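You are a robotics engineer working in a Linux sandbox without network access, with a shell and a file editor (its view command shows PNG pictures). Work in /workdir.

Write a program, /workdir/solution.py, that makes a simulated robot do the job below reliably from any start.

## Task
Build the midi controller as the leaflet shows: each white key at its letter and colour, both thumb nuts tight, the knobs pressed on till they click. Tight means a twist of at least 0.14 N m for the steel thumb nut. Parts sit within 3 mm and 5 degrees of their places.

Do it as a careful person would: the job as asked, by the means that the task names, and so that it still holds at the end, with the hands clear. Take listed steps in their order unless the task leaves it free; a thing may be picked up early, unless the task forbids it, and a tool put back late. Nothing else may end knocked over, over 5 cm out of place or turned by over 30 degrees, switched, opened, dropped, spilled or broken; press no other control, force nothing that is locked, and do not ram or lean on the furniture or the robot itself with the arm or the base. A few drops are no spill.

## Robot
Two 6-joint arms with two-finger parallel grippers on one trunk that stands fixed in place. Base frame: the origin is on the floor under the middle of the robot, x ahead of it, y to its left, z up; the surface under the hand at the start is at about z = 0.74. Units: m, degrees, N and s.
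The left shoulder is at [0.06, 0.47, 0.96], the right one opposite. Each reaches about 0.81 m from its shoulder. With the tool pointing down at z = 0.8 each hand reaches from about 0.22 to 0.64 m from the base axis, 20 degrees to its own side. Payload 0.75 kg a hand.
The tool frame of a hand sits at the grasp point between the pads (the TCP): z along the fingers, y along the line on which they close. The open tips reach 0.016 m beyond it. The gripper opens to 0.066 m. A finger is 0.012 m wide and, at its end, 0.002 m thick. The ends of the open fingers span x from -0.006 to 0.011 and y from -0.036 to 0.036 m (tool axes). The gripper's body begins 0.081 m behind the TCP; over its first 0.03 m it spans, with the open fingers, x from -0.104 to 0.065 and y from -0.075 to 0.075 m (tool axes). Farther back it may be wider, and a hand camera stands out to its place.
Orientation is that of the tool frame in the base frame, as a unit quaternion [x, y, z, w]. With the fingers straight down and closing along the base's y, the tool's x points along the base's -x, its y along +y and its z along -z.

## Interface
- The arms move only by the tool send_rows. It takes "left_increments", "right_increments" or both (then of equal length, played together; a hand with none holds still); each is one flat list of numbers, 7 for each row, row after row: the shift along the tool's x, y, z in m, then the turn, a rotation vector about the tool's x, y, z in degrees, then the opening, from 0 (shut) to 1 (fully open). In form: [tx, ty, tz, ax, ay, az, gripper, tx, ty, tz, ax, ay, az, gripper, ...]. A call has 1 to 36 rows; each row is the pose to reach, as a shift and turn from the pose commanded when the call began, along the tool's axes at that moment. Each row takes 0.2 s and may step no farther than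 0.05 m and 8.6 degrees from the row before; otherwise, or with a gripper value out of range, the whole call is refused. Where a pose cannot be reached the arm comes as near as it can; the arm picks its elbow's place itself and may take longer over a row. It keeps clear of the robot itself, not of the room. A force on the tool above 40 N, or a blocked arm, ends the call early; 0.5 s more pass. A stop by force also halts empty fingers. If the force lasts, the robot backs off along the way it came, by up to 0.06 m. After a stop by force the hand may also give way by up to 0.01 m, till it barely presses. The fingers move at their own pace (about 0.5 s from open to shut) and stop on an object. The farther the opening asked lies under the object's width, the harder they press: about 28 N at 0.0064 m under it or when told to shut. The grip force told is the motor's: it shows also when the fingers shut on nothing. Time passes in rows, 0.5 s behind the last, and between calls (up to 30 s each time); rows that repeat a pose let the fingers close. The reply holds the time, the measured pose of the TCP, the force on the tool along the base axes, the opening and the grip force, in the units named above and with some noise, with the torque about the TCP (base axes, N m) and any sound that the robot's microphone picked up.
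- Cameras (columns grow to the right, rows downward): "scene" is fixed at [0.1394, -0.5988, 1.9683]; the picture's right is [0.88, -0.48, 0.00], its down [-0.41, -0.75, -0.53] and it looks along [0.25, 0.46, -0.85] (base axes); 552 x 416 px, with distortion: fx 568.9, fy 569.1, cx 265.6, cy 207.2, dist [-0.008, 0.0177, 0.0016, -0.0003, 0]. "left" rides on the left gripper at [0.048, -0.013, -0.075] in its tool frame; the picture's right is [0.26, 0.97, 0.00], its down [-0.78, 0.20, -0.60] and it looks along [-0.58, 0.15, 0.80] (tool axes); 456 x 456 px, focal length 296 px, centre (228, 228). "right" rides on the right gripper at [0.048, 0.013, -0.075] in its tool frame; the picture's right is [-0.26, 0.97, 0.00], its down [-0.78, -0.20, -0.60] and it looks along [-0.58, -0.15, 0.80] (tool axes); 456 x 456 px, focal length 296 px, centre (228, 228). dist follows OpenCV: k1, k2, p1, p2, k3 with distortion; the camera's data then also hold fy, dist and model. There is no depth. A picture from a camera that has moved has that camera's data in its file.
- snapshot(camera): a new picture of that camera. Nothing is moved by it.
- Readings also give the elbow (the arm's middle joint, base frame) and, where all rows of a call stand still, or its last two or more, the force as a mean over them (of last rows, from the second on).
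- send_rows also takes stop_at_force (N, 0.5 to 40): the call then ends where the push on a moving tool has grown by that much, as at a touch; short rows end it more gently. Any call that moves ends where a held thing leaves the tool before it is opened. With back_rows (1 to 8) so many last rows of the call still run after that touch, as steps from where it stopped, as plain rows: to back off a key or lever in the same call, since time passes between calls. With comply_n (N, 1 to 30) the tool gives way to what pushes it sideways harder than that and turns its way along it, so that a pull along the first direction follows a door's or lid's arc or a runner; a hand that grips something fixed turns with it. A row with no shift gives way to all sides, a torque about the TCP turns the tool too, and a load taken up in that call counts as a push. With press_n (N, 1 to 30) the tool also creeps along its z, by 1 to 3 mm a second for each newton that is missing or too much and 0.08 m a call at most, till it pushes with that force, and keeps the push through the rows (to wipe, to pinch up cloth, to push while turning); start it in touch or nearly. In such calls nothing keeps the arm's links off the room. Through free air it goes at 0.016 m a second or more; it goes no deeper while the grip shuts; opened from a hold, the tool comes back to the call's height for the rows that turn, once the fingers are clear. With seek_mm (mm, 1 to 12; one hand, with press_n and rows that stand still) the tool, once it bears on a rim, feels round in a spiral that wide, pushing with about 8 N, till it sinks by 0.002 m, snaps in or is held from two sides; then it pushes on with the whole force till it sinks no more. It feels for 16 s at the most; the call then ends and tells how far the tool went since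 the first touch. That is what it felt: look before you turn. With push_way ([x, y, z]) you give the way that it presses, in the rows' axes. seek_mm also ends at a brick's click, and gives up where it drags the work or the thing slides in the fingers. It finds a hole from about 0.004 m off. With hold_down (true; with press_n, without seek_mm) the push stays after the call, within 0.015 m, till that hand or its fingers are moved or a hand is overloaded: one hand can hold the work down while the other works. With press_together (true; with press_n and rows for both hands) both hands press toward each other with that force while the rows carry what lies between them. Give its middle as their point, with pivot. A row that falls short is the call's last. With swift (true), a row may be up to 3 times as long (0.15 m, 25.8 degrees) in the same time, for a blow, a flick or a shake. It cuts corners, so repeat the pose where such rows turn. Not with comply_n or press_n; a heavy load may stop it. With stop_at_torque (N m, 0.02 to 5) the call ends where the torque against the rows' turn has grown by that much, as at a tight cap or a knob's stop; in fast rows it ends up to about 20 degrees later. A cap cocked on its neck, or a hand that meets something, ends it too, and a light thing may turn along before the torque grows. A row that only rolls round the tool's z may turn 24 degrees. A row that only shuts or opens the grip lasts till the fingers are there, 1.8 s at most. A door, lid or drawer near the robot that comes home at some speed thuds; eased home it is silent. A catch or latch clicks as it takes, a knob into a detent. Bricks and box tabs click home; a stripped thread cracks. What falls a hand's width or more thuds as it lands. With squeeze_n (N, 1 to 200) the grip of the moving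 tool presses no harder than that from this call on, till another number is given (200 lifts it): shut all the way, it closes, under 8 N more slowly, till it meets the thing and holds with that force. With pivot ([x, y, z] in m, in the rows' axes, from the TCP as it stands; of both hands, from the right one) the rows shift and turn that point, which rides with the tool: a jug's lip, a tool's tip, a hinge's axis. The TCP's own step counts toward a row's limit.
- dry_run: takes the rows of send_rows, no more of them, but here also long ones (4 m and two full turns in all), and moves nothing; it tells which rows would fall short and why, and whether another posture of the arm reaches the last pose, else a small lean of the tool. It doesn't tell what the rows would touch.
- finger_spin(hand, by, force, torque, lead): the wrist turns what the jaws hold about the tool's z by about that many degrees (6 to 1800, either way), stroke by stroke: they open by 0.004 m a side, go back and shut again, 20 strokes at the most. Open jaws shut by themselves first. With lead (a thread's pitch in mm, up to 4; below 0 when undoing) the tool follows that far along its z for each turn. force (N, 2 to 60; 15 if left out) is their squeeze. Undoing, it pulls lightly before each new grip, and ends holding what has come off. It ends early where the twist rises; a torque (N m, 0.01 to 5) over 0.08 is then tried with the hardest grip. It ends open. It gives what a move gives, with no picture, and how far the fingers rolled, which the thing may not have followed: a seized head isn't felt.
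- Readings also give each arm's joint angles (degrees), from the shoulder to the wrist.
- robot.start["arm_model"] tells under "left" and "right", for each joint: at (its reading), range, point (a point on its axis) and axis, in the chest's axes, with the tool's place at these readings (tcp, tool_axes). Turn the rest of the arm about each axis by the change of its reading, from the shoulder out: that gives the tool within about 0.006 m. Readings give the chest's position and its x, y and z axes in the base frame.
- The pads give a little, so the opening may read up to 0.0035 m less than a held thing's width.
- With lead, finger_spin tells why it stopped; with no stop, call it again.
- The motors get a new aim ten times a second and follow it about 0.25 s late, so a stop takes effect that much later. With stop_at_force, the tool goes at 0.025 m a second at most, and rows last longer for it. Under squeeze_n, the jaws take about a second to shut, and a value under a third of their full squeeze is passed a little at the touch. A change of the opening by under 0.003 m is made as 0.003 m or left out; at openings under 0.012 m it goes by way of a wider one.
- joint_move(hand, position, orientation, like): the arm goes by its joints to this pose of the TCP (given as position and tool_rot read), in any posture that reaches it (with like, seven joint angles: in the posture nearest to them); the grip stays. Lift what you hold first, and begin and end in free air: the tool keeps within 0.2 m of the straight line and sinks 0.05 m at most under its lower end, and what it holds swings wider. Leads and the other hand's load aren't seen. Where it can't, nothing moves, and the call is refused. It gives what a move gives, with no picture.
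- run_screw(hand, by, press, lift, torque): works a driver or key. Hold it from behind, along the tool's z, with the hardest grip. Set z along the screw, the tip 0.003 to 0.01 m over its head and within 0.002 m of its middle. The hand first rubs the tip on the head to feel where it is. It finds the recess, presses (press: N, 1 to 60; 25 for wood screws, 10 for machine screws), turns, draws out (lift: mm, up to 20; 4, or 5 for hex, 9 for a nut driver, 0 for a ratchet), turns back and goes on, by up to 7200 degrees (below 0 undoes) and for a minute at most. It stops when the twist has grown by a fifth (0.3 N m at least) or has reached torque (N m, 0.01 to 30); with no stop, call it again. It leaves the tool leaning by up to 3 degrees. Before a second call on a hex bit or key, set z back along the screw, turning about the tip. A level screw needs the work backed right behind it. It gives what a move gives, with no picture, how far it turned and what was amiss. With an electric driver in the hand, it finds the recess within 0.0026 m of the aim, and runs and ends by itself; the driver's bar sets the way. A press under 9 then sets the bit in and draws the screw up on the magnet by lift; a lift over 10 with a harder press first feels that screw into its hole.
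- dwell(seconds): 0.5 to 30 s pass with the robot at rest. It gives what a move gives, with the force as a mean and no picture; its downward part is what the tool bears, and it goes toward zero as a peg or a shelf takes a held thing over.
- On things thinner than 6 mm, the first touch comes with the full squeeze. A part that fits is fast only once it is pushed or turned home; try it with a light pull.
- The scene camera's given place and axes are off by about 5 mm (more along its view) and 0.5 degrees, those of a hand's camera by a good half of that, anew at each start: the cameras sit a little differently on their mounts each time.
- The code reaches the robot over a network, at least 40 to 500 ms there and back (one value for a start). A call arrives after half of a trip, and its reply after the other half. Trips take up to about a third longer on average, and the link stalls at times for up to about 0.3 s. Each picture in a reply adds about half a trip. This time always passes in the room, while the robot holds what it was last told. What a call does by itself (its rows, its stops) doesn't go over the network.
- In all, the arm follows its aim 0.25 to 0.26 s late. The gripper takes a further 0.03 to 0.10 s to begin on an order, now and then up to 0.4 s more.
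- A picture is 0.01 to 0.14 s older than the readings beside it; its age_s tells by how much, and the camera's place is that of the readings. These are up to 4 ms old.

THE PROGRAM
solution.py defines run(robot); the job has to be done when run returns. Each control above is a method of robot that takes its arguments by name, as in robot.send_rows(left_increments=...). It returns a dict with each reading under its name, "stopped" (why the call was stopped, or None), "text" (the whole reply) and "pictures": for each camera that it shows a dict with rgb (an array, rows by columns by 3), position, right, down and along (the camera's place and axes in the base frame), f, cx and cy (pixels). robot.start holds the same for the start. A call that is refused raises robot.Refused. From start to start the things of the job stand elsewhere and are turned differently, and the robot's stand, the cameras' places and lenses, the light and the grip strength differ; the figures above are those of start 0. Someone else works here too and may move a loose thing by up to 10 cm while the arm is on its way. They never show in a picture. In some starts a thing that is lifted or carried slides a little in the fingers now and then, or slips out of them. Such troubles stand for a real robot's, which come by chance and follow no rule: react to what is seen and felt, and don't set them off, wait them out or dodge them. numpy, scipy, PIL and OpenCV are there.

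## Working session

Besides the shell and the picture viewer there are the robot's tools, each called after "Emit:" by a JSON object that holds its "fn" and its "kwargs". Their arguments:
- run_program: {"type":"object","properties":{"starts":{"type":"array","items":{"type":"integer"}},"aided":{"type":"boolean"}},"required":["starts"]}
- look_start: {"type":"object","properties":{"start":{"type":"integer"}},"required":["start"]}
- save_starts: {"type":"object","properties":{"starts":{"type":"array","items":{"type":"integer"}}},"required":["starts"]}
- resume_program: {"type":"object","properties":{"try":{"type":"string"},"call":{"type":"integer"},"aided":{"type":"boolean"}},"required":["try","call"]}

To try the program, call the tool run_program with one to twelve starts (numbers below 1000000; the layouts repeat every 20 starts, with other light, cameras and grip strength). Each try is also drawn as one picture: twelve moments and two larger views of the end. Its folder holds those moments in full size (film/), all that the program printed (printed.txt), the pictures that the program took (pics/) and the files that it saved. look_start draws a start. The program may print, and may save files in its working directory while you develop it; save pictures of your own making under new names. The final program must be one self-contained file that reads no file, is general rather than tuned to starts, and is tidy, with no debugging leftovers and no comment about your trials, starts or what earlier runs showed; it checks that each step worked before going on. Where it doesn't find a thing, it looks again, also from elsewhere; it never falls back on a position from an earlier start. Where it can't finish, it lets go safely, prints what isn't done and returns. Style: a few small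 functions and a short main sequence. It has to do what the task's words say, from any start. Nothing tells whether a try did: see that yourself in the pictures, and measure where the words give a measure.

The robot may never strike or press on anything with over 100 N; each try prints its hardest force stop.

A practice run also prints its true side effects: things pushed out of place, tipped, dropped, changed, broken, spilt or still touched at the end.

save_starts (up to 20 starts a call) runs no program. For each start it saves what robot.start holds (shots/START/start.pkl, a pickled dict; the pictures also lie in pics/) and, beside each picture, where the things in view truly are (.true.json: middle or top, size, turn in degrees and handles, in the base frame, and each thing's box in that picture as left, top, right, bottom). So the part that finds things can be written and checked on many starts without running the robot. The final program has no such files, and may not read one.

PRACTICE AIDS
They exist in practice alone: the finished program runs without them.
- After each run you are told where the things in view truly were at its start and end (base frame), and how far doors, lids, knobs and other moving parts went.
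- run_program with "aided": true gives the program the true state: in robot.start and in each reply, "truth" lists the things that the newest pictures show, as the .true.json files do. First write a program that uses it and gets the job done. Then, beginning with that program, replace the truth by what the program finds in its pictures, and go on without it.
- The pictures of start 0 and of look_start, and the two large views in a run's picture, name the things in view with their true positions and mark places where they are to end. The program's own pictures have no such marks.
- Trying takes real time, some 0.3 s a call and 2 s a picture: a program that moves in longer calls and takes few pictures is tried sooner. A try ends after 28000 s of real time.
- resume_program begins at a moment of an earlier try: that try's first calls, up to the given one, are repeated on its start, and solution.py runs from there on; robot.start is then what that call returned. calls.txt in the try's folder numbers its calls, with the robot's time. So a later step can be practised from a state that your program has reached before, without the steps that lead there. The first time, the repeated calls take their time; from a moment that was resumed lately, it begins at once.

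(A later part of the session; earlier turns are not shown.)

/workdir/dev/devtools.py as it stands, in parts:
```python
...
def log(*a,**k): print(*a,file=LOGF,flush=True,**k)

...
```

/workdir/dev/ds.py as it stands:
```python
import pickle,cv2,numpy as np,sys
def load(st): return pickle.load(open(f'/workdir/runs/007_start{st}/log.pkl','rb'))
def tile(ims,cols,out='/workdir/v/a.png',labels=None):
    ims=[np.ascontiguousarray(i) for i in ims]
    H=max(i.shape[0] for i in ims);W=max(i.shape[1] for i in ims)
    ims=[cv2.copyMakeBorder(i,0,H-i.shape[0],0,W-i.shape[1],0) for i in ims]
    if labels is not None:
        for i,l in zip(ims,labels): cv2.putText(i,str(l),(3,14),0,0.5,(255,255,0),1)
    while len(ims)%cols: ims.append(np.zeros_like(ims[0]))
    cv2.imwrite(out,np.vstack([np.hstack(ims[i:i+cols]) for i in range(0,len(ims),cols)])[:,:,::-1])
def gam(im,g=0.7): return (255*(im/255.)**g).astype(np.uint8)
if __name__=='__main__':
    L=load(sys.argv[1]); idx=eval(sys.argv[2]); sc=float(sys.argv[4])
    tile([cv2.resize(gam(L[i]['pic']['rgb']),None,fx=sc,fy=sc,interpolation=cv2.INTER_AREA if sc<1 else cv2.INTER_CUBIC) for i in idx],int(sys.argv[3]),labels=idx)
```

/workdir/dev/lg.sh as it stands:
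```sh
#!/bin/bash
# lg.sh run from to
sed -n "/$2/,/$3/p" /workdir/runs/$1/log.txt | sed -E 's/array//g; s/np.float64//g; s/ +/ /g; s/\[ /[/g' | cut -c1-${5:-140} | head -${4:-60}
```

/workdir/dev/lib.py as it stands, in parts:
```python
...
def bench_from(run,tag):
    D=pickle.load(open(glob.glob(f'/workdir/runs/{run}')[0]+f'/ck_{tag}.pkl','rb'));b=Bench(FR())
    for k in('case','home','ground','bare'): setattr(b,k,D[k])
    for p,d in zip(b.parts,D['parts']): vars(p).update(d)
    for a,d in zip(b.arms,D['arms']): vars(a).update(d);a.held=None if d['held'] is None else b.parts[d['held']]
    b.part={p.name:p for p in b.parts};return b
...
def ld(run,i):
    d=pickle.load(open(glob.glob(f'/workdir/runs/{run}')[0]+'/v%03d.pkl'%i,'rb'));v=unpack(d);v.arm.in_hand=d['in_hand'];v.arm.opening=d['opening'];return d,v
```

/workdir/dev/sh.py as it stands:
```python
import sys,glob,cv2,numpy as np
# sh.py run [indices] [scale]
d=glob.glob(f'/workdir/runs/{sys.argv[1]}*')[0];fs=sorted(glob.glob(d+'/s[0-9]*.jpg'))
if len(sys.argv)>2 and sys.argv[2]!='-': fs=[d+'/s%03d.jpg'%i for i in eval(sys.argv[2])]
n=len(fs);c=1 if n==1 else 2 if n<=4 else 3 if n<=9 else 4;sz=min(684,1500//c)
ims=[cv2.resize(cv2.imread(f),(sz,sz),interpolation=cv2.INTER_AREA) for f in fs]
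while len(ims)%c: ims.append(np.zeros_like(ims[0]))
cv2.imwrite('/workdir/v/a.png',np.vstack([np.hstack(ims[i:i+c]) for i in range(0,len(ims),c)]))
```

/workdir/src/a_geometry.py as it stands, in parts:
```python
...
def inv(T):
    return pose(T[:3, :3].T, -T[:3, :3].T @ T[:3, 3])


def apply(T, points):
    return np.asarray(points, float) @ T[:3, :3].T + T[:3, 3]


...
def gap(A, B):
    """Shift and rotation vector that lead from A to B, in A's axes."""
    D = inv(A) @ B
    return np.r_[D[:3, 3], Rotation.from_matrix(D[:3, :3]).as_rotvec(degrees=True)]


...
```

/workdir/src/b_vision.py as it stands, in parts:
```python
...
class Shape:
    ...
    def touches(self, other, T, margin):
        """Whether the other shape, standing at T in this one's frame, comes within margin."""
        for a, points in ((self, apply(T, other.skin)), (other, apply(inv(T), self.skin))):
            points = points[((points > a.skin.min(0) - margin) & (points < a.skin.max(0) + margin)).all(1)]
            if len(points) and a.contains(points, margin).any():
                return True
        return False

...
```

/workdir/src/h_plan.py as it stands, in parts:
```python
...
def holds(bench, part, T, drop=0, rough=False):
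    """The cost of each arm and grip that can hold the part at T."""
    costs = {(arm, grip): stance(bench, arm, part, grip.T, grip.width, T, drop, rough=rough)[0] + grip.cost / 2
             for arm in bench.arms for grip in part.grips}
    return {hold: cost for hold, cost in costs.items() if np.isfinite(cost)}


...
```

View /workdir/v/a.png

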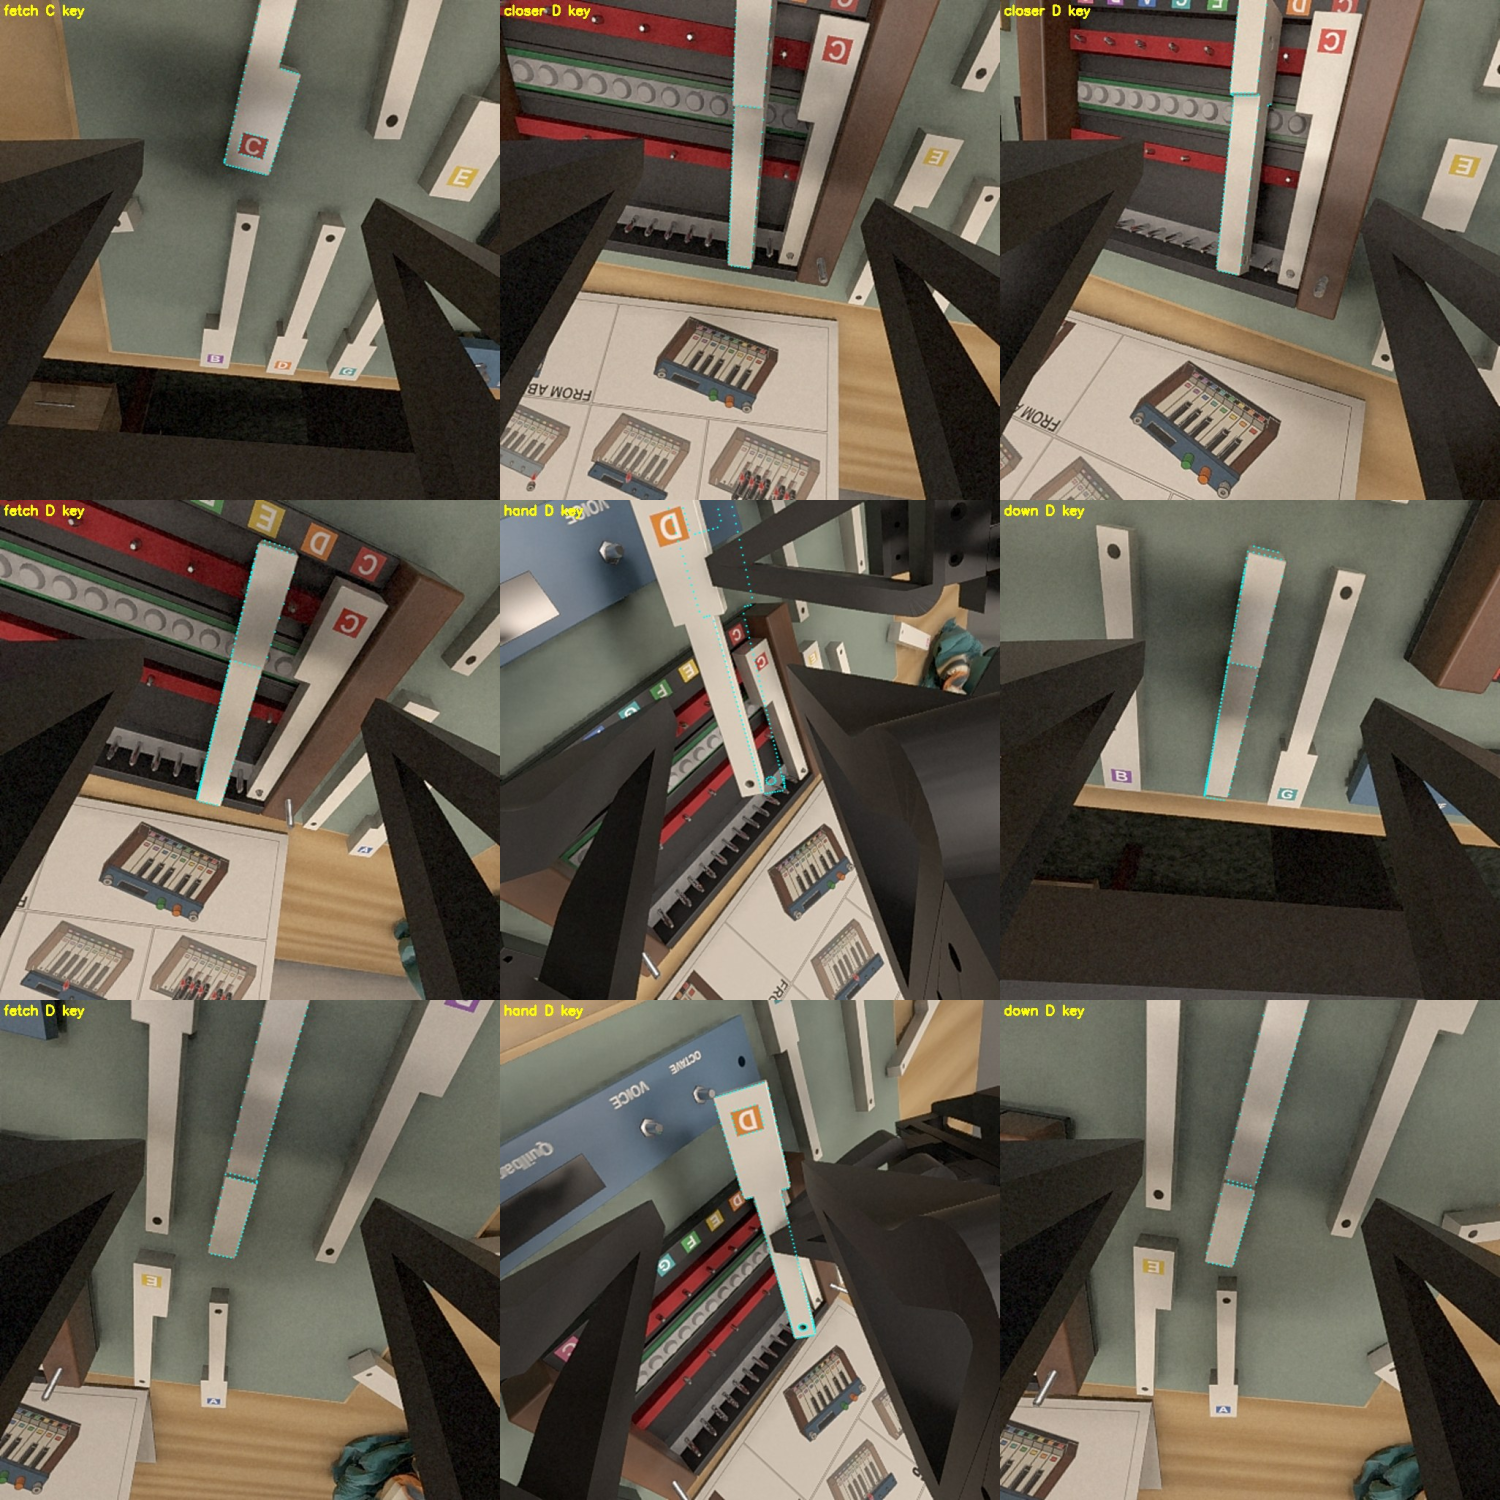

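```bash
cd /workdir; cat > /tmp/a.py <<'E'
from lib import *
for i in (26,29,32,35,38):
    d,v=ld('028_start9',i);T=d['items'][0]
    tr=[t for t in d['truth'] if 'D' in str(t.get('name'))] if isinstance(d['truth'],list) else d['truth']
    print(i,d['tag'],apply(T,(0,0,7.5)),T[:3,2],[ (t['name'],t.get('middle'),t.get('turn')) for t in tr][:3] if isinstance(tr,list) else str(tr)[:400])
E
dev/py /tmp/a.py; dev/lg.sh 028_start9 "MOVE E key left .-48" "MOVE E key left .15" 100 170; python3 dev/sh.py 028_start9 "[51,54,57,58,59,60]"
```

```text
26 hand D key [369.98  -1.19 837.94] [-0.11 -0.71  0.7 ] []
29 hand D key [371.85   1.83 839.08] [-0.1  -0.71  0.7 ] []
32 hand D key [341.56   5.18 846.2 ] [-0.21 -0.7   0.68] []
35 hand D key [367.75  -0.83 844.5 ] [-0.09 -0.69  0.71] []
38 hand D key [364.69   7.77 854.63] [-0.   -0.71  0.71] []
MOVE E key left [-48. 0. 9.5] 18 1 seat t 1136.2
 part E key 0.97 0.97 102 [0.2 0.04 0.55 -0.4 0.2 -0.03]
 shot 51 fetch E key
settle 0 [-0.88 0.26 -0.85 -0.89 0.24 -0.78]
 grip 0.0 [4.62 -3.86 -3.57 0.35 0.14 -0.46]
MISHAP the fingers missed
 case 0.91 681 (([0.21, 0.28, 0.15, 0.08, -0.01, 0.03]), (0.0))
 seat E key 0.07 0.25 27 [0.29 0.2 -0.82 0.49 0.59 4.58]
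find E key [((0.57), ([362., -1., 788.])), ((0.96), ([467., 29., 782.])), ((0.07), ([465., 17., 772.]))] 3
 case 0.89 922 (([-0.1 , -0.2 , -0.04, -0.13, -0.01, -0.04]), (0.0))
 seat E key 0.04 0.14 49 [0.12 0.13 -1.99 0.13 0.25 -1.32]
closer E key False 0.96 [467.1 29.23 781.36] [-0.12 -0.31 0.94]
 shot 52 closer E key
 shot 53 closer E key
MOVE E key left [-60. 0. 9.5] 18 1 seat t 1189.5
 part E key 0.97 0.97 93 [0.11 -0.42 0.55 -0.3 0.39 -0.04]
 shot 54 fetch E key
settle 1 [0.89 -0.21 1.02 0.85 -0.26 1.18]
 grip 0.0 [2.46 0.84 -3.82 -0.39 0.55 -0.06]
MISHAP the fingers missed
 case 0.87 646 (([0.12, -0.05, 0.01, 0.11, 0.03, 0.03]), (0.0))
 seat E key 0.07 0.24 33 [-0.1 -0.23 -5.79 -0.04 -0.23 -2.67]
find E key [((0.63), ([361., -1., 784.])), ((0.97), ([461., 10., 779.])), ((0.07), ([465., 16., 765.]))] 3
 case 0.87 1035 (([-0.08, 0.07, 0.07, -0.01, 0.06, 0.01]), (0.1))
 seat E key 0.17 0.17 56 [-0.23 -0.16 -1.55 -0.22 -0.13 -0.29]
closer E key False 0.97 [461.33 10.25 778.94] [-0.21 -0.32 0.92]
 shot 55 closer E key
 shot 56 closer E key
MOVE E key left [-12. -4.7 9.5] 24 1 seat t 1241.8
 part E key 0.88 0.88 117 [0.56 -0.03 0.98 -0.32 -0.18 0.08]
 shot 57 fetch E key
settle 1 [0.7 -0.74 1.28 0.69 -0.74 1.3 ]
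 grip 11.5 [0.56 0.22 0.59 -0.27 0.09 -0.28]
 held 0.66 47 [-0.55 0.07 0.7 -0.14 -0.31 0.19] w 11.5
 case 0.89 232 (([0.2 , -0.3 , -0.25, -0.11, 0.05, -0.01]), (-0.2))
 miss [-2.46 0.7 17.66 -2.47 0.88 18.27]
 shot 58 hover E key
settle 2 [0.52 -0.12 0.32 0.52 -0.01 0.22]
 held 0.65 52 [-0.53 0.05 0.74 -0.09 -0.16 0.15] w 11.5
 case 0.9 193 (([0.27, 0.25, 0.14, 0.06, 0.04, 0.05]), (-0.0))
 miss [0.84 0.15 0.17 0.84 0.14 -0.36]
 shot 59 hover E key
settle 2 [-0.44 0.24 -1.05 -0.43 0.06 -0.89]
 sink [-0.35 -0.1 1.29 -0.35 -0.18 1.45] [0.6 -0.6 1.9]
 sink [1.35 -1.54 13.33 1.37 -1.95 12.73] [-3.9 3.2 13.2]
 held 0.6 51 [-0.3 -0.01 0.47 0.31 -2.98 -0.33] w 11.5
 end [0.54 -0.75 9.99 0.67 -1.98 13.45] drop 0.9887743506212701
 shot 60 end E key
 held 0.56 45 [-0.56 0.02 0.51 0.22 -3. -0.22] w 11.5
 case 0.89 256 (([-0.29, -0.32, -0.05, -0.07, -0.05, -0.01]), (-0.1))
 miss [-0.56 2.7 19.79 -0.55 2.49 20.05]
 shot 61 hover E key
settle 4 [-0.38 -0.16 -0.34 -0.39 -0.12 -0.11]
 held 0.63 53 [-0.46 0.03 0.43 0.21 -2.66 -0.21] w 11.5
 case 0.9 199 (([0.33, 0.12, -0.23, 0.06, 0.04, 0.01]), (-0.3))
 miss [0.02 0.01 -0.16 0.02 0.05 -0.48]
 shot 62 hover E key
 sink [-0.1 0.84 0.46 -0.09 0.6 0.15] [-0.1 0.8 1.4]
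 sink [1.38 -1.59 14.76 1.4 -1.97 13.36] [-5.4 4.1 13.4]
 held 0.82 55 [-0.23 -0.02 0.36 0.55 -5.1 -0.61] w 11.5
 end [0.8 -0.92 11.73 0.88 -2. 13.84] drop 0.7035800390027589
 shot 63 end E key
 held 0.6 48 [-0.15 0.06 0.18 0.05 -0.42 -0.04] w 11.5
 case 0.91 271 (([-0.33, -0.07, 0.27, -0.05, -0.04, -0.02]), (-0.0))
 miss [1.03 2.15 18.38 1.05 1.89 19.41]
 shot 64 hover E key
settle 2 [-0.13 -0.02 -0.52 -0.12 -0.22 -0.45]
 held 0.84 56 [-0.19 0.07 0.16 0.03 -0.16 -0.02] w 11.5
 case 0.9 208 (([-0.02, 0.11, -0.08, 0.04, 0.04, 0.02]), (-0.1))
 miss [0.09 0.21 -0.39 0.1 -0.05 -0.81]
 shot 65 hover E key
 sink [0.83 -0.23 1.3 0.84 -0.46 0.73] [0.8 -0.7 2.9]
 sink [2.99 -0.52 13.66 3.02 -1.04 12.06] [-4.7 4.3 12.7]
 held 0.88 59 [-0.31 0.07 0.05 0.2 -3.07 -0.16] w 11.5
 end [1.98 -0.37 9.88 2.06 -1.13 12.47] drop 0.8953921909708242
 shot 66 end E key
 held 0.64 51 [-0.48 0.12 0.04 0.07 -2.89 -0.04] w 11.5
 case 0.92 278 (([0.22, -0.2 , -0.05, -0.01, -0.06, -0.04]), (-0.2))
 miss [-1.27 2. 18.93 -1.26 1.86 19.11]
 shot 67 hover E key
settle 2 [0.25 -0.08 -0.71 0.25 -0.07 -0.34]
 held 0.76 57 [-0.47 0.11 -0.02 -0. -2.71 0.03] w 11.5
 case 0.9 228 (([-0. , 0.21, -0.04, 0.03, 0.05, 0.01]), (-0.2))
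 miss [0.13 -0.15 -1.1 0.13 -0.12 -1.09]
 shot 68 hover E key
 sink [-0.77 -0.39 0.7 -0.76 -0.61 0.21] [1.1 -0.5 1.3]
 sink [0.01 -1.76 14.02 0.04 -2.28 12.82] [-7.3 5.9 16.5]
 held 0.92 58 [-0.18 0.04 0.01 0.47 -4.55 -0.43] w 11.5
 end [-0.34 -0.87 11.73 -0.27 -2.27 13.19] drop 0.8158145635505889
 shot 69 end E key
MISHAP the E key does not go down
 held 0.74 54 [-0.41 0.13 0.13 0.28 -4.58 -0.23] w 11.5
settle 0 [-0.66 1.3 -1.99 -0.62 1.3 -2.02]
 part E key 0.98 0.98 161 [1.48 0.47 -0.23 -0.36 0.04 -0.01]
 shot 70 down E key
MOVE E key left [15. -4.7 9.5] 18 1 seat t 1322.8
MOVE E key left [-48. 0. 9.5] 12 1 seat t 1574.8
 part E key 0.97 0.97 98 [-0.15 0.06 -0.24 0.28 -0.09 0. ]
 shot 113 fetch E key
settle 0 [-0.37 0.41 -0.84 -0.33 0.41 -0.82]
```

View /workdir/v/a.png

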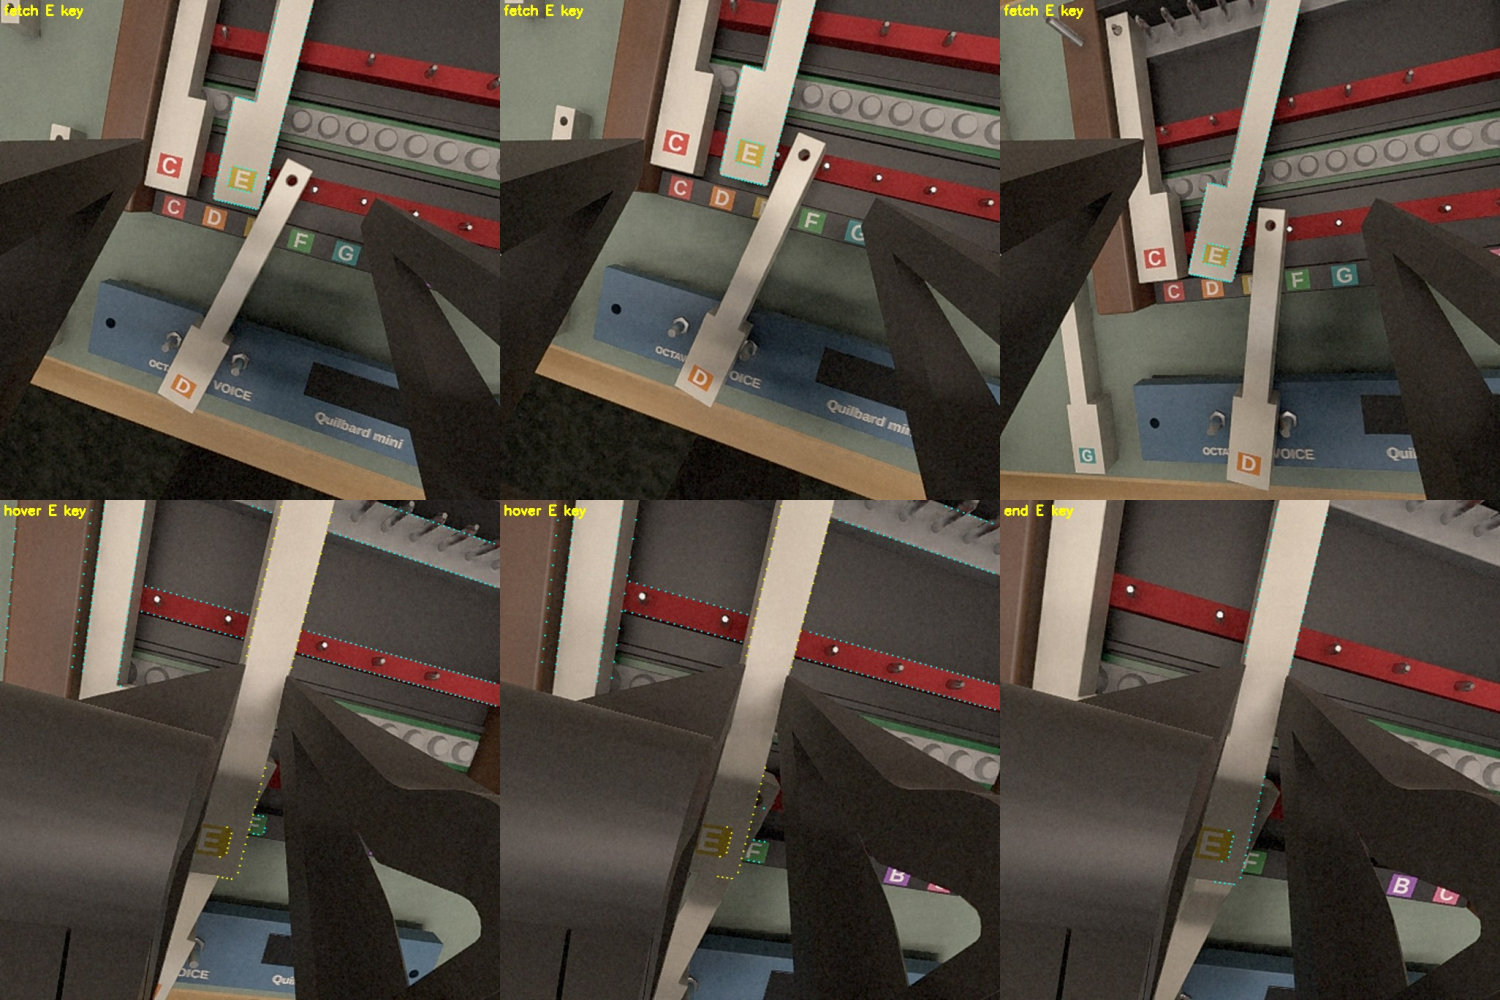

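```bash
cd /workdir; cat > /tmp/a.py <<'E'
from lib import *
d,v=ld('028_start9',29);print(str(d['truth'])[:900])
E
dev/py /tmp/a.py; for r in runs/028_*; do echo $r; grep -A6 "handover" $r/log.txt | grep -E "handover|grip|MISHAP" | sed -E 's/ +/ /g' | cut -c1-150; done
```

```text
[{'name': 'contact strip', 'centre': [0.452, -0.011, 0.764], 'size': [0.188, 0.02, 0.009], 'yaw': 90.0, 'tilt': 0, 'foot_top_z': [0.759, 0.768]}, {'name': 'low c key', 'centre': [0.472, 0.072, 0.776], 'size': [0.022, 0.14, 0.015], 'yaw': -90.0, 'tilt': 0, 'foot_top_z': [0.769, 0.784]}, {'name': 'black key', 'centre': [0.508, -0.158, 0.761], 'size': [0.012, 0.094, 0.025], 'yaw': 96.0, 'tilt': 0, 'foot_top_z': [0.749, 0.774]}, {'name': 'd key', 'centre': [0.379, 0.02, 0.838], 'size': [0.022, 0.14, 0.015], 'yaw': -96.0, 'tilt': 46, 'foot_top_z': [0.82, 0.857]}, {'name': 'black key', 'centre': [0.515, -0.211, 0.761], 'size': [0.012, 0.094, 0.025], 'yaw': -90.0, 'tilt': 0, 'foot_top_z': [0.749, 0.774]}, {'name': 'e key', 'centre': [0.517, 0.149, 0.756], 'size': [0.022, 0.14, 0.015], 'yaw': -90.0, 'tilt': 0, 'foot_top_z': [0.749, 0.764]}, {'name': 'f key', 'centre': [0.386, 0.374, 0.754], 'siz
runs/028_start0
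runs/028_start10
runs/028_start11
 handover 0.72 82 [ 0.28 -1.48 -0.6 -0.2 -0.15 0.68]
 grip 0.0 [-0.6 -1.68 -1.2 0.2 -0.08 0.28]
MISHAP the fingers missed
 handover 0.65 69 [ 1.33 -1.22 -1.03 0.07 -0.35 0.77]
 grip 0.0 [-1.29 -1.32 -0.85 0.3 -0.17 -0.2 ]
MISHAP the fingers missed
 handover 0.77 128 [ 0.79 -0.9 -0.9 -0.39 -0.16 -0.03]
 grip 21.1 [ 1.65 -0.82 1.44 0.13 -0.32 -0.2 ]
runs/028_start12
 handover 0.54 75 [ 3.51 -1.29 -3.1 -0.45 -0.73 -0.32]
MISHAP it found no way there; nothing moved
 handover 0.49 85 [ 2.27 0.04 4.39 -0.7 -0.91 0.58]
 grip 10.8 [ 1.9 1.1 1.33 -0.06 0.16 0.17]
 handover 0.73 97 [-1.63 0.37 1.29 0.3 -0.27 0.09]
 grip 9.7 [ 1.05 -0.87 -0.02 0.08 0.03 0.07]
 handover 0.47 65 [ 0.76 -1.95 -0.08 0.09 -0.82 -0.61]
MISHAP it found no way there; nothing moved
 handover 0.53 69 [-0.72 0.07 2.23 -1.05 0.13 -0.78]
 grip 10.8 [-0.54 -0.4 1.4 0.08 0.24 0.24]
 handover 0.7 95 [-1. 0.08 3.58 0.36 -1.73 -0.49]
 grip 9.7 [ 0.88 -0.3 0.36 -0.07 0.27 0.24]
runs/028_start14
 handover 0.6 72 [ 2.12 7.36 -0.46 -0.9 0.1 -0.18]
MISHAP it found no way there; nothing moved
 handover 0.53 44 [-0.45 0.3 -0.12 -0.18 -0.03 0.26]
MISHAP it found no way there; nothing moved
MISHAP it found no way there; nothing moved
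 handover 0.48 89 [-2.63 -0.8 0.67 -0.4 0.47 -0.42]
 grip 9.9 [ 2.31 -0.89 1.47 0.14 0.42 -0.22]
runs/028_start16
 handover 0.43 86 [ 0.83 2.82 4.34 0.12 -3.32 0.53]
 grip 13.9 [ 1.37 0.74 0.29 0.33 0.08 -0.34]
MISHAP the fingers missed
 handover 0.87 120 [ 0.58 -0.85 -0.13 0.15 0.58 -0.27]
 grip 21.1 [ 1.54 -0.26 0.18 -0.04 0.51 -0.12]
 handover 0.86 119 [ 7.95 0.63 -1.45 -0.93 0.68 0.24]
 grip 21.1 [ 1.03 0.7 0.09 -0.19 0.17 -0.07]
runs/028_start17
runs/028_start18
 handover 0.63 98 [-0.56 -0.53 0.48 -0.07 0.75 0.7 ]
MISHAP it found no way there; nothing moved
 handover 0.48 87 [-1.45 2.53 -0.15 -0.91 0.21 3.68]
MISHAP it found no way there; nothing moved
 handover 0.49 92 [ 0.73 2.56 2.77 -0.53 0.28 0.59]
MISHAP it found no way there; nothing moved
 handover 0.52 93 [ 0.89 -0.11 1.36 -0.38 0.59 0.08]
 grip 9.9 [ 0.05 0.59 -0.47 -0.09 -0.22 -0.24]
 handover 0.54 90 [ 0.17 2.25 -1.05 -1.07 0.79 0.48]
 grip 0.0 [-5.24 0.09 -1.92 0.19 -0.48 -0.57]
MISHAP the fingers missed
 handover 0.54 82 [-0.21 0.83 -0.6 -0.79 0.41 0.88]
 grip 0.0 [-4.09 0.36 -2.49 0.2 -0.28 0.04]
MISHAP the fingers missed
 handover 0.55 76 [-0.85 0.73 0.75 0.57 0.63 0.23]
 grip 0.0 [-4.97 1.06 -3.29 0.08 -0.73 -0.63]
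MISHAP the fingers missed
runs/028_start19
runs/028_start5
runs/028_start8
 handover 0.42 53 [ 0.3 -3.43 -1.03 -0.16 0.17 -3.05]
 grip 0.0 [-2.29 0.63 -1.81 -0.04 -0.15 -0.45]
MISHAP the fingers missed
 handover 0.41 72 [ 0.17 -0.86 0.53 0.1 0.09 1.99]
MISHAP it found no way there; nothing moved
 handover 0.63 68 [-1.38 2.25 -0.39 -0.61 -0.01 -1.21]
 grip 11.1 [ 3.1 -0.24 1.68 -0.32 0.3 0.13]
runs/028_start9
 handover 0.35 46 [-2.54 -2.08 -0.47 0.17 -0.01 -0.89]
MISHAP the D key is not held as it seemed
 handover 0.96 159 [ 1.05 3.15 -0.43 -0.21 0.41 1.15]
 grip 0.0 [-1.08 -1.82 -1.02 0.39 0.03 0.03]
MISHAP the fingers missed
 handover 0.81 117 [-5.05 0.63 0.15 0.09 0.19 2.11]
 grip 0.0 [-1.93 0.34 -1.8 0.25 -0.05 -0.06]
MISHAP the fingers missed
 handover 0.93 160 [-1.32 2.34 0.18 -0.22 0.37 1.84]
 grip 0.0 [ 4.14 0.25 -2.19 -0.08 0.29 0.59]
MISHAP the fingers missed
 handover 0.92 92 [ 0.2 1.77 -0.11 -0.04 0.16 -1.14]
 grip 0.0 [ 1.87 -0.75 -0.67 0.1 0.19 -0.14]
MISHAP the fingers missed
 handover 0.95 107 [-0.98 2.22 0.46 -0.22 0.56 -0. ]
 grip 0.0 [ 1.18 0.79 -0.31 -0.25 0.32 -0.09]
MISHAP the fingers missed
 handover 0.93 153 [ 1.14 3.77 -0.75 -0.26 0.85 1.44]
 grip 0.0 [-1.51 -0.69 -0.6 0.31 -0.36 0.02]
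MISHAP the fingers missed
 handover 0.89 133 [-2.21 0.49 0.3 -0.19 0.47 2.38]
 grip 0.0 [-1.76 -0.22 -0.91 -0.17 -0.19 -0.03]
MISHAP the fingers missed
```

```bash
cd /workdir; cat > dev/ev.sh <<'E'
#!/bin/bash
# ev.sh run [from] [to] : main events
sed -n "/${2:-start}/,/${3:-NEVERMORE}/p" /workdir/runs/$1/log.txt | grep -E "^(MOVE|DROP|MISHAP|find|closer|STROKE|Traceback|  SAID)|Error|Stuck" | sed -E 's/array//g; s/np.float64//g; s/ +/ /g; s/\[ /[/g' | cut -c1-${5:-150} | head -${4:-70}
E
chmod +x dev/ev.sh; dev/ev.sh 028_start11 "DROP C key" "MOVE E key" 45; echo; dev/ev.sh 028_start16 "DROP A key" "MOVE B key" 40
```

```text
DROP C key case [522.47 172.39 834.45] 235
 SAID 236 ['heard: thud']
MISHAP injected
find C key [((0.99), ([523., 172., 748.])), ((0.99), ([523., 172., 748.])), ((0.31), ([492., 125., 757.]))] 3
closer C key False 0.98 [523.06 172.47 748.62] [0. 0. 1.]
MISHAP there is no way to bring the C key to its place
find C key [((0.99), ([523., 172., 748.])), ((0.99), ([523., 172., 748.])), ((0.34), ([492., 125., 758.]))] 3
closer C key False 0.99 [522.93 172.51 748.54] [0. -0. 1.]
MISHAP there is no way to bring the C key to its place
find C key [((0.99), ([523., 172., 748.])), ((0.99), ([523., 172., 748.])), ((0.34), ([492., 125., 758.]))] 3
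closer C key False 0.99 [523.01 172.43 748.97] [0. -0. 1.]
MISHAP there is no way to bring the C key to its place
find C key [((0.99), ([523., 172., 748.])), ((0.99), ([523., 172., 748.])), ((0.33), ([492., 125., 757.]))] 3
closer C key False 0.98 [522.83 172.38 748.84] [0. -0. 1.]
MISHAP there is no way to bring the C key to its place
find C key [((0.99), ([523., 172., 748.])), ((0.99), ([523., 172., 748.])), ((0.35), ([492., 125., 757.]))] 3
closer C key False 0.99 [523.02 172.41 748.71] [0. 0. 1.]
MISHAP there is no way to bring the C key to its place
find C key [((0.99), ([523., 172., 748.])), ((0.99), ([523., 172., 748.])), ((0.35), ([492., 125., 758.]))] 3
closer C key False 0.99 [522.87 172.32 748.63] [0. -0. 1.]
MISHAP there is no way to bring the C key to its place
find C key [((0.99), ([523., 172., 748.])), ((0.99), ([523., 172., 748.])), ((0.36), ([492., 125., 758.]))] 3
closer C key False 0.99 [522.79 172.31 748.97] [0. -0. 1.]
MISHAP there is no way to bring the C key to its place
find C key [((0.99), ([523., 172., 747.])), ((0.99), ([523., 172., 747.])), ((0.37), ([492., 125., 758.]))] 3
closer C key False 0.99 [522.9 172.4 748.9] [0. -0. 1.]
MISHAP there is no way to bring the C key to its place
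find C key [((0.99), ([523., 172., 748.])), ((0.99), ([523., 172., 748.])), ((0.35), ([492., 125., 758.]))] 3
closer C key False 0.99 [522.79 172.23 748.94] [0.01 0. 1. ]
MISHAP there is no way to bring the C key to its place
find C key [((0.99), ([523., 172., 748.])), ((0.99), ([523., 172., 748.])), ((0.34), ([492., 125., 758.]))] 3
closer C key False 0.99 [523.04 172.46 748.74] [0. -0. 1.]
MISHAP there is no way to bring the C key to its place
find C key [((0.99), ([523., 172., 748.])), ((0.99), ([523., 172., 748.])), ((0.36), ([492., 125., 758.]))] 3
closer C key False 0.99 [522.93 172.28 748.43] [-0. 0. 1.]
MISHAP there is no way to bring the C key to its place
find C key [((0.99), ([523., 172., 748.])), ((0.99), ([523., 172., 748.])), ((0.32), ([492., 125., 757.]))] 3
closer C key False 0.99 [522.86 172.21 748.75] [0. 0. 1.]
Traceback (most recent call last):
<run_path>.Stuck: the C key would not go in
MOVE D key left [-35. 0. 9.5] 0 1 seat t 820.6
DROP D key way [432.64 231.29 838.14] 403
 SAID 404 ['heard: thud']
MISHAP injected

DROP A key way [532.28 119.66 843.82] 633
MISHAP injected
find A key [((0.74), ([536., 150., 765.])), ((0.21), ([451., 130., 790.])), ((0.0), ([478., -40., 764.]))] 3
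closer A key False 0.62 [528.81 149.08 762.5 ] [0.05 -0.24 -0.97]
MOVE A key left [0. 1.66 -12. ] 20 0 hand t 1236.0
Traceback (most recent call last):
<run_path>.Stuck: there is no room to put the A key down
MOVE B key left [-12. -5.05 9.5 ] 6 1 (([404., 164., 749.]), 45) t 1307.8
```

```bash
cd /workdir; grep -n "shot" runs/028_start11/log.txt | sed -n 14,22p; dev/lg.sh 028_start16 "DROP A key" "MOVE B key" 40 170; cat > /tmp/a.py <<'E'
from lib import *
b=bench_from('028_start11','C_key');p=b.part['C key']
print(p.T, b.case)
for rough in (False,True):
    t=holds(b,p,p.T,rough=rough);print(rough,[(a.side,g.tips,g.pitch,g.flip,round(c,1)) for (a,g),c in t.items()][:20])
puts=holds(b,p,b.case@p.seat,p.drop);print(len(puts))
for q in b.parts:
    if q.T is not None and not q.seated and q is not p and p.shape.touches(q.shape,inv(p.T)@q.T,15): print('near',q.name,(inv(p.T)@q.T)[:3,3])
print(gap(b.case,p.T))
E
dev/py /tmp/a.py
```

```text
129:  shot 14 closer C key
137:  shot 15 closer C key
138:  shot 16 closer C key
146:  shot 17 closer C key
147:  shot 18 closer C key
155:  shot 19 closer C key
156:  shot 20 closer C key
164:  shot 21 closer C key
165:  shot 22 closer C key
DROP A key way [532.28 119.66 843.82] 633
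MISHAP injected
 case 0.94 1250 (([-0.07, 0.19, 0. , -0.15, -0.04, -0.03]), (0.1))
 seat A key 0.0 0.25 29 [-0.49 -0.21 -4.93 -0.49 -0.26 -5.32]
find A key [((0.74), ([536., 150., 765.])), ((0.21), ([451., 130., 790.])), ((0.0), ([478., -40., 764.]))] 3
 case 0.81 330 (([0.08, 0.43, 0.2 , 0.07, -0.09, -0.28]), (0.3))
 seat A key 0.0 0.0 0 [-0. 0. 0. 0. 0. -0.]
closer A key False 0.62 [528.81 149.08 762.5 ] [0.05 -0.24 -0.97]
 shot 67 closer A key
 shot 68 closer A key
MOVE A key left [0. 1.66 -12. ] 20 0 hand t 1236.0
 part A key 0.85 0.94 75 [-0.18 -0.18 -1.1 13.85 -0.46 -0. ]
 shot 69 fetch A key
settle 1 [1.19 -0.26 0.67 1.21 -0.25 0.61]
 grip 11.2 [-9.21 1.72 -7.01 0.2 -1.05 -0.55]
 held 0.38 11 [-0. 0. 0. 0. 0. 0.] w 10.9
 handover 0.86 119 [7.95 0.63 -1.45 -0.93 0.68 0.24]
 shot 70 hand A key
settle 0 [-0.19 -0.96 -1.97 -0.19 -0.98 -1.92]
 grip 21.1 [1.03 0.7 0.09 -0.19 0.17 -0.07]
Traceback (most recent call last):
 File "solution.py", line 2008, in job
 persist(b,p,advance,done or (lambda:p.seated));print(' ok',p.name,b.robot.n-n)
 ~~~~~~~^^^^^^^^^^^^^^^^^^^^^^^^^^^^^^^^^^^^^^^
 File "solution.py", line 1863, in persist
 put_away(bench, holder)
 ~~~~~~~~^^^^^^^^^^^^^^^
 File "solution.py", line 1842, in put_away
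 raise Stuck(f'there is no room to put the {part.name} down')
<run_path>.Stuck: there is no room to put the A key down

CHECKPOINT A key 680 cpu 207
MOVE B key left [-12. -5.05 9.5 ] 6 1 (([404., 164., 749.]), 45) t 1307.8
[[  1.     0.04   0.   522.86]
 [ -0.04   1.    -0.   172.21]
 [ -0.    -0.     1.   748.75]
 [  0.     0.     0.     1.  ]] [[  1.     0.01  -0.   492.45]
 [ -0.01   1.     0.    42.8 ]
 [  0.    -0.     1.   749.15]
 [  0.     0.     0.     1.  ]]
False []
True []
143
near E key [56.06 22.69 -0.58]
near G key [-109.14   25.29   -0.23]
[ 29.38 129.65  -0.36   0.03   0.18  -1.96]
```

```bash
cd /workdir; python3 dev/sh.py 028_start11 "[13,14,15,16]"; python3 - <<'E'
import cv2,numpy as np
a=cv2.imread('/workdir/v/a.png');h=a.shape[0]//2
b=np.hstack([cv2.resize(cv2.imread('/workdir/runs/028_start16/s%03d.jpg'%i),(h,h)) for i in (69,70)])
cv2.imwrite('/workdir/v/a.png',np.vstack([a[:h],b]))
E
```

```text
(no output)
```

View /workdir/v/a.png

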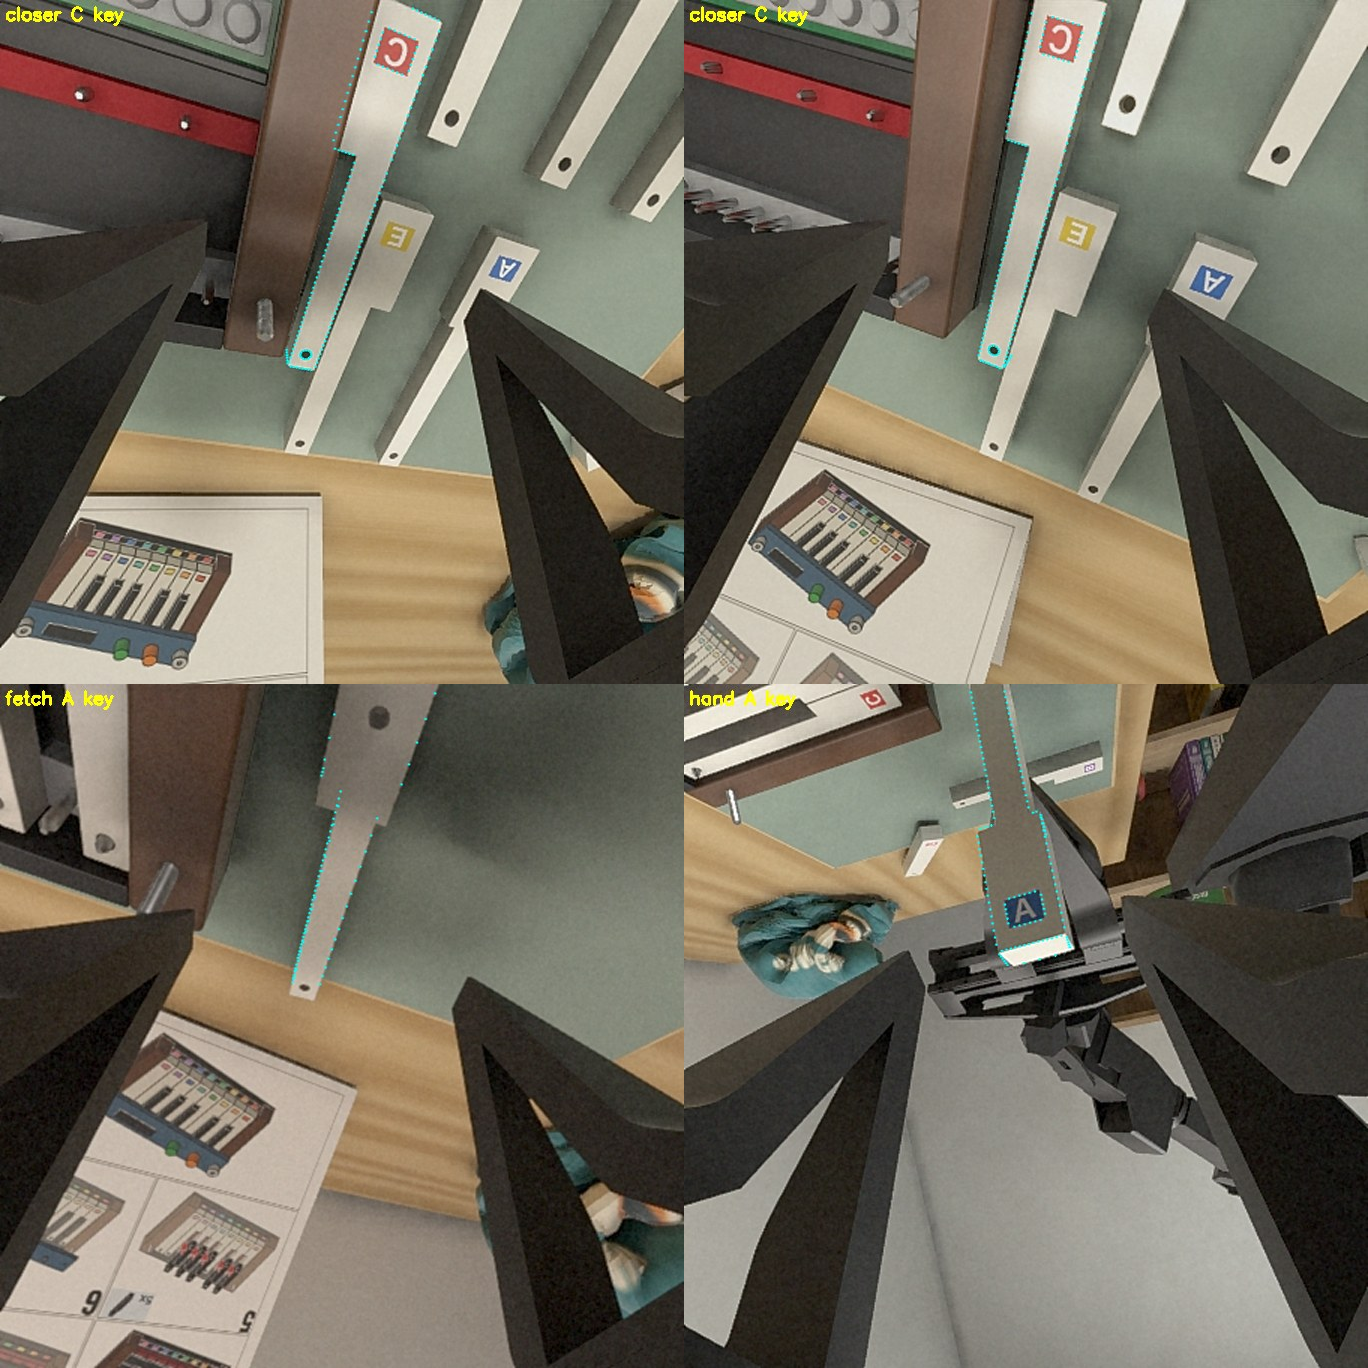

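```bash
cd /workdir; dev/ev.sh 028_start12 "DROP right" "DROP C#" 40; echo; dev/ev.sh 028_start18 "DROP orange" "NEVER" 14;echo; dev/ev.sh 028_start18 "DROP G#" "NEVER" 40
```

```text
DROP right thumb nut way [518.34 -257.54 836.2 ] 245
MISHAP injected
find right thumb nut [((0.59), ([631., -247., 773.])), ((0.63), ([510., -273., 775.])), (0.0, ([604., -67., 798.]))] 1
closer right thumb nut False 0.59 [499.52 -271.82 772.9 ] [0.98 -0.2 0.06]
MOVE right thumb nut right [8.8 0. -4. ] -40 1 (([436., 4., 749.]), 0) t 514.3
MISHAP the fingers missed
find right thumb nut [((0.59), ([526., -126., 765.])), ((0.67), ([518., -267., 769.])), (0.0, ([604., -67., 798.]))] 3
closer right thumb nut False 0.58 [519.2 -262.04 772.57] [-0.99 0.11 0.01]
MOVE right thumb nut right [8.8 0. -4. ] -40 0 (([436., -4., 749.]), 0) t 586.2
MISHAP the fingers missed
find right thumb nut [((0.59), ([536., -130., 760.])), ((0.75), ([496., -264., 771.])), (0.0, ([604., -67., 798.]))] 3
closer right thumb nut False 0.51 [519.22 -259.94 769.38] [-0.99 0.12 -0. ]
MOVE right thumb nut right [8.8 0. -4. ] -40 0 (([436., 4., 749.]), 0) t 658.9
MISHAP the fingers missed
find right thumb nut [((0.6), ([536., -130., 760.])), ((0.74), ([500., -265., 774.])), (0.0, ([604., -67., 798.]))] 3
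closer right thumb nut False 0.52 [500.75 -262.16 773.31] [0.99 -0.12 0.06]
MOVE right thumb nut right [8.8 0. -4. ] 20 0 (([404., 12., 759.]), 90) t 730.4
MISHAP the fingers missed
find right thumb nut [((0.59), ([536., -130., 760.])), ((0.75), ([519., -267., 775.])), (0.0, ([604., -67., 798.]))] 3
closer right thumb nut False 0.53 [517.17 -264.33 775.8 ] [-0.99 0.12 -0.12]
MOVE right thumb nut right [3.57 0. 5. ] 50 1 seat t 789.6
MISHAP the right thumb nut is not where it was
find right thumb nut [((0.58), ([536., -130., 760.])), ((0.68), ([519., -267., 775.])), (0.0, ([603., -67., 798.]))] 3
closer right thumb nut False 0.49 [517.19 -264.34 774.67] [-0.98 0.12 -0.15]
MOVE right thumb nut right [3.57 0. 5. ] 50 1 seat t 839.8
MISHAP the fingers missed
find right thumb nut [((0.52), ([604., -229., 761.])), ((0.69), ([519., -268., 770.])), (0.0, ([603., -67., 798.]))] 3
closer right thumb nut False 0.64 [519.07 -264.59 774.7 ] [-0.99 0.15 -0.04]
MOVE right thumb nut right [3.57 0. 5. ] 50 1 (([436., -4., 749.]), 0) t 907.1
MISHAP the fingers missed
find right thumb nut [((0.58), ([526., -124., 765.])), ((0.7), ([520., -266., 769.])), (0.0, ([604., -67., 798.]))] 3
closer right thumb nut False 0.62 [520.09 -262.32 773.07] [-0.99 0.12 -0.09]
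MOVE right thumb nut right [8.8 0. -4. ] -40 0 (([436., 4., 749.]), 0) t 974.3
MISHAP the fingers missed
find right thumb nut [((0.58), ([526., -124., 765.])), ((0.65), ([522., -257., 771.])), (0.0, ([603., -67., 798.]))] 3
closer right thumb nut False 0.62 [522.08 -256.97 766.84] [-1. 0.03 -0.06]
MOVE right thumb nut right [8.8 0. -4. ] -40 1 (([436., -4., 749.]), 0) t 1049.4
MISHAP the right thumb nut is not where it was
find right thumb nut [((0.57), ([605., -244., 748.])), ((0.65), ([522., -257., 770.])), (0.0, ([604., -67., 798.]))] 3
closer right thumb nut False 0.69 [502.38 -252.91 772.76] [0.97 -0.08 0.22]

DROP orange knob way [453.2 -216.47 836.32] 581
MISHAP injected
find orange knob [((1.01), ([553., -267., 757.])), (0.0, None), (0.0, ([545., 16., 801.]))] 3
closer orange knob False 0.98 [552.55 -266.53 758.34] [-0.91 -0.42 -0.01]
MISHAP there is no way to bring the orange knob to its place
find orange knob [((0.99), ([551., -276., 753.])), ((1.0), ([540., -273., 751.])), (0.0, ([545., 16., 801.]))] 3
closer orange knob False 1.04 [553.07 -266.92 758.08] [-0.91 -0.41 -0.01]
MISHAP there is no way to bring the orange knob to its place
find orange knob [((0.97), ([544., -261., 754.])), ((0.94), ([545., -269., 749.])), (0.0, ([545., 16., 801.]))] 3
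closer orange knob False 0.96 [552.36 -266.67 758.97] [-0.91 -0.42 -0.01]
MISHAP there is no way to bring the orange knob to its place
find orange knob [((0.97), ([540., -273., 752.])), ((0.95), ([544., -261., 754.])), (0.0, ([545., 16., 801.]))] 3
closer orange knob False 0.93 [552.24 -266.67 759.47] [-0.91 -0.41 -0.01]
MISHAP there is no way to bring the orange knob to its place

DROP G# key lift [531.36 -199.35 779.8 ] 750
MISHAP injected
find G# key [((0.64), ([532., -207., 756.])), ((0.52), ([450., 16., 804.])), ((0.0), ([501., -71., 770.]))] 3
closer G# key False 0.68 [532.6 -206.1 754.98] [0.2 -0.98 0.03]
MOVE G# key right [-28.08 -12.35 -2.8 ] 0 0 hand t 1421.1
MISHAP the fingers missed
MOVE G# key right [-28.08 -12.35 -2.8 ] 20 1 hand t 1486.1
MISHAP the fingers missed
MOVE G# key right [0. -12.35 -2.8 ] 20 1 hand t 1552.4
MISHAP the fingers missed
Traceback (most recent call last):
<run_path>.Stuck: there is no room to put the G# key down
```

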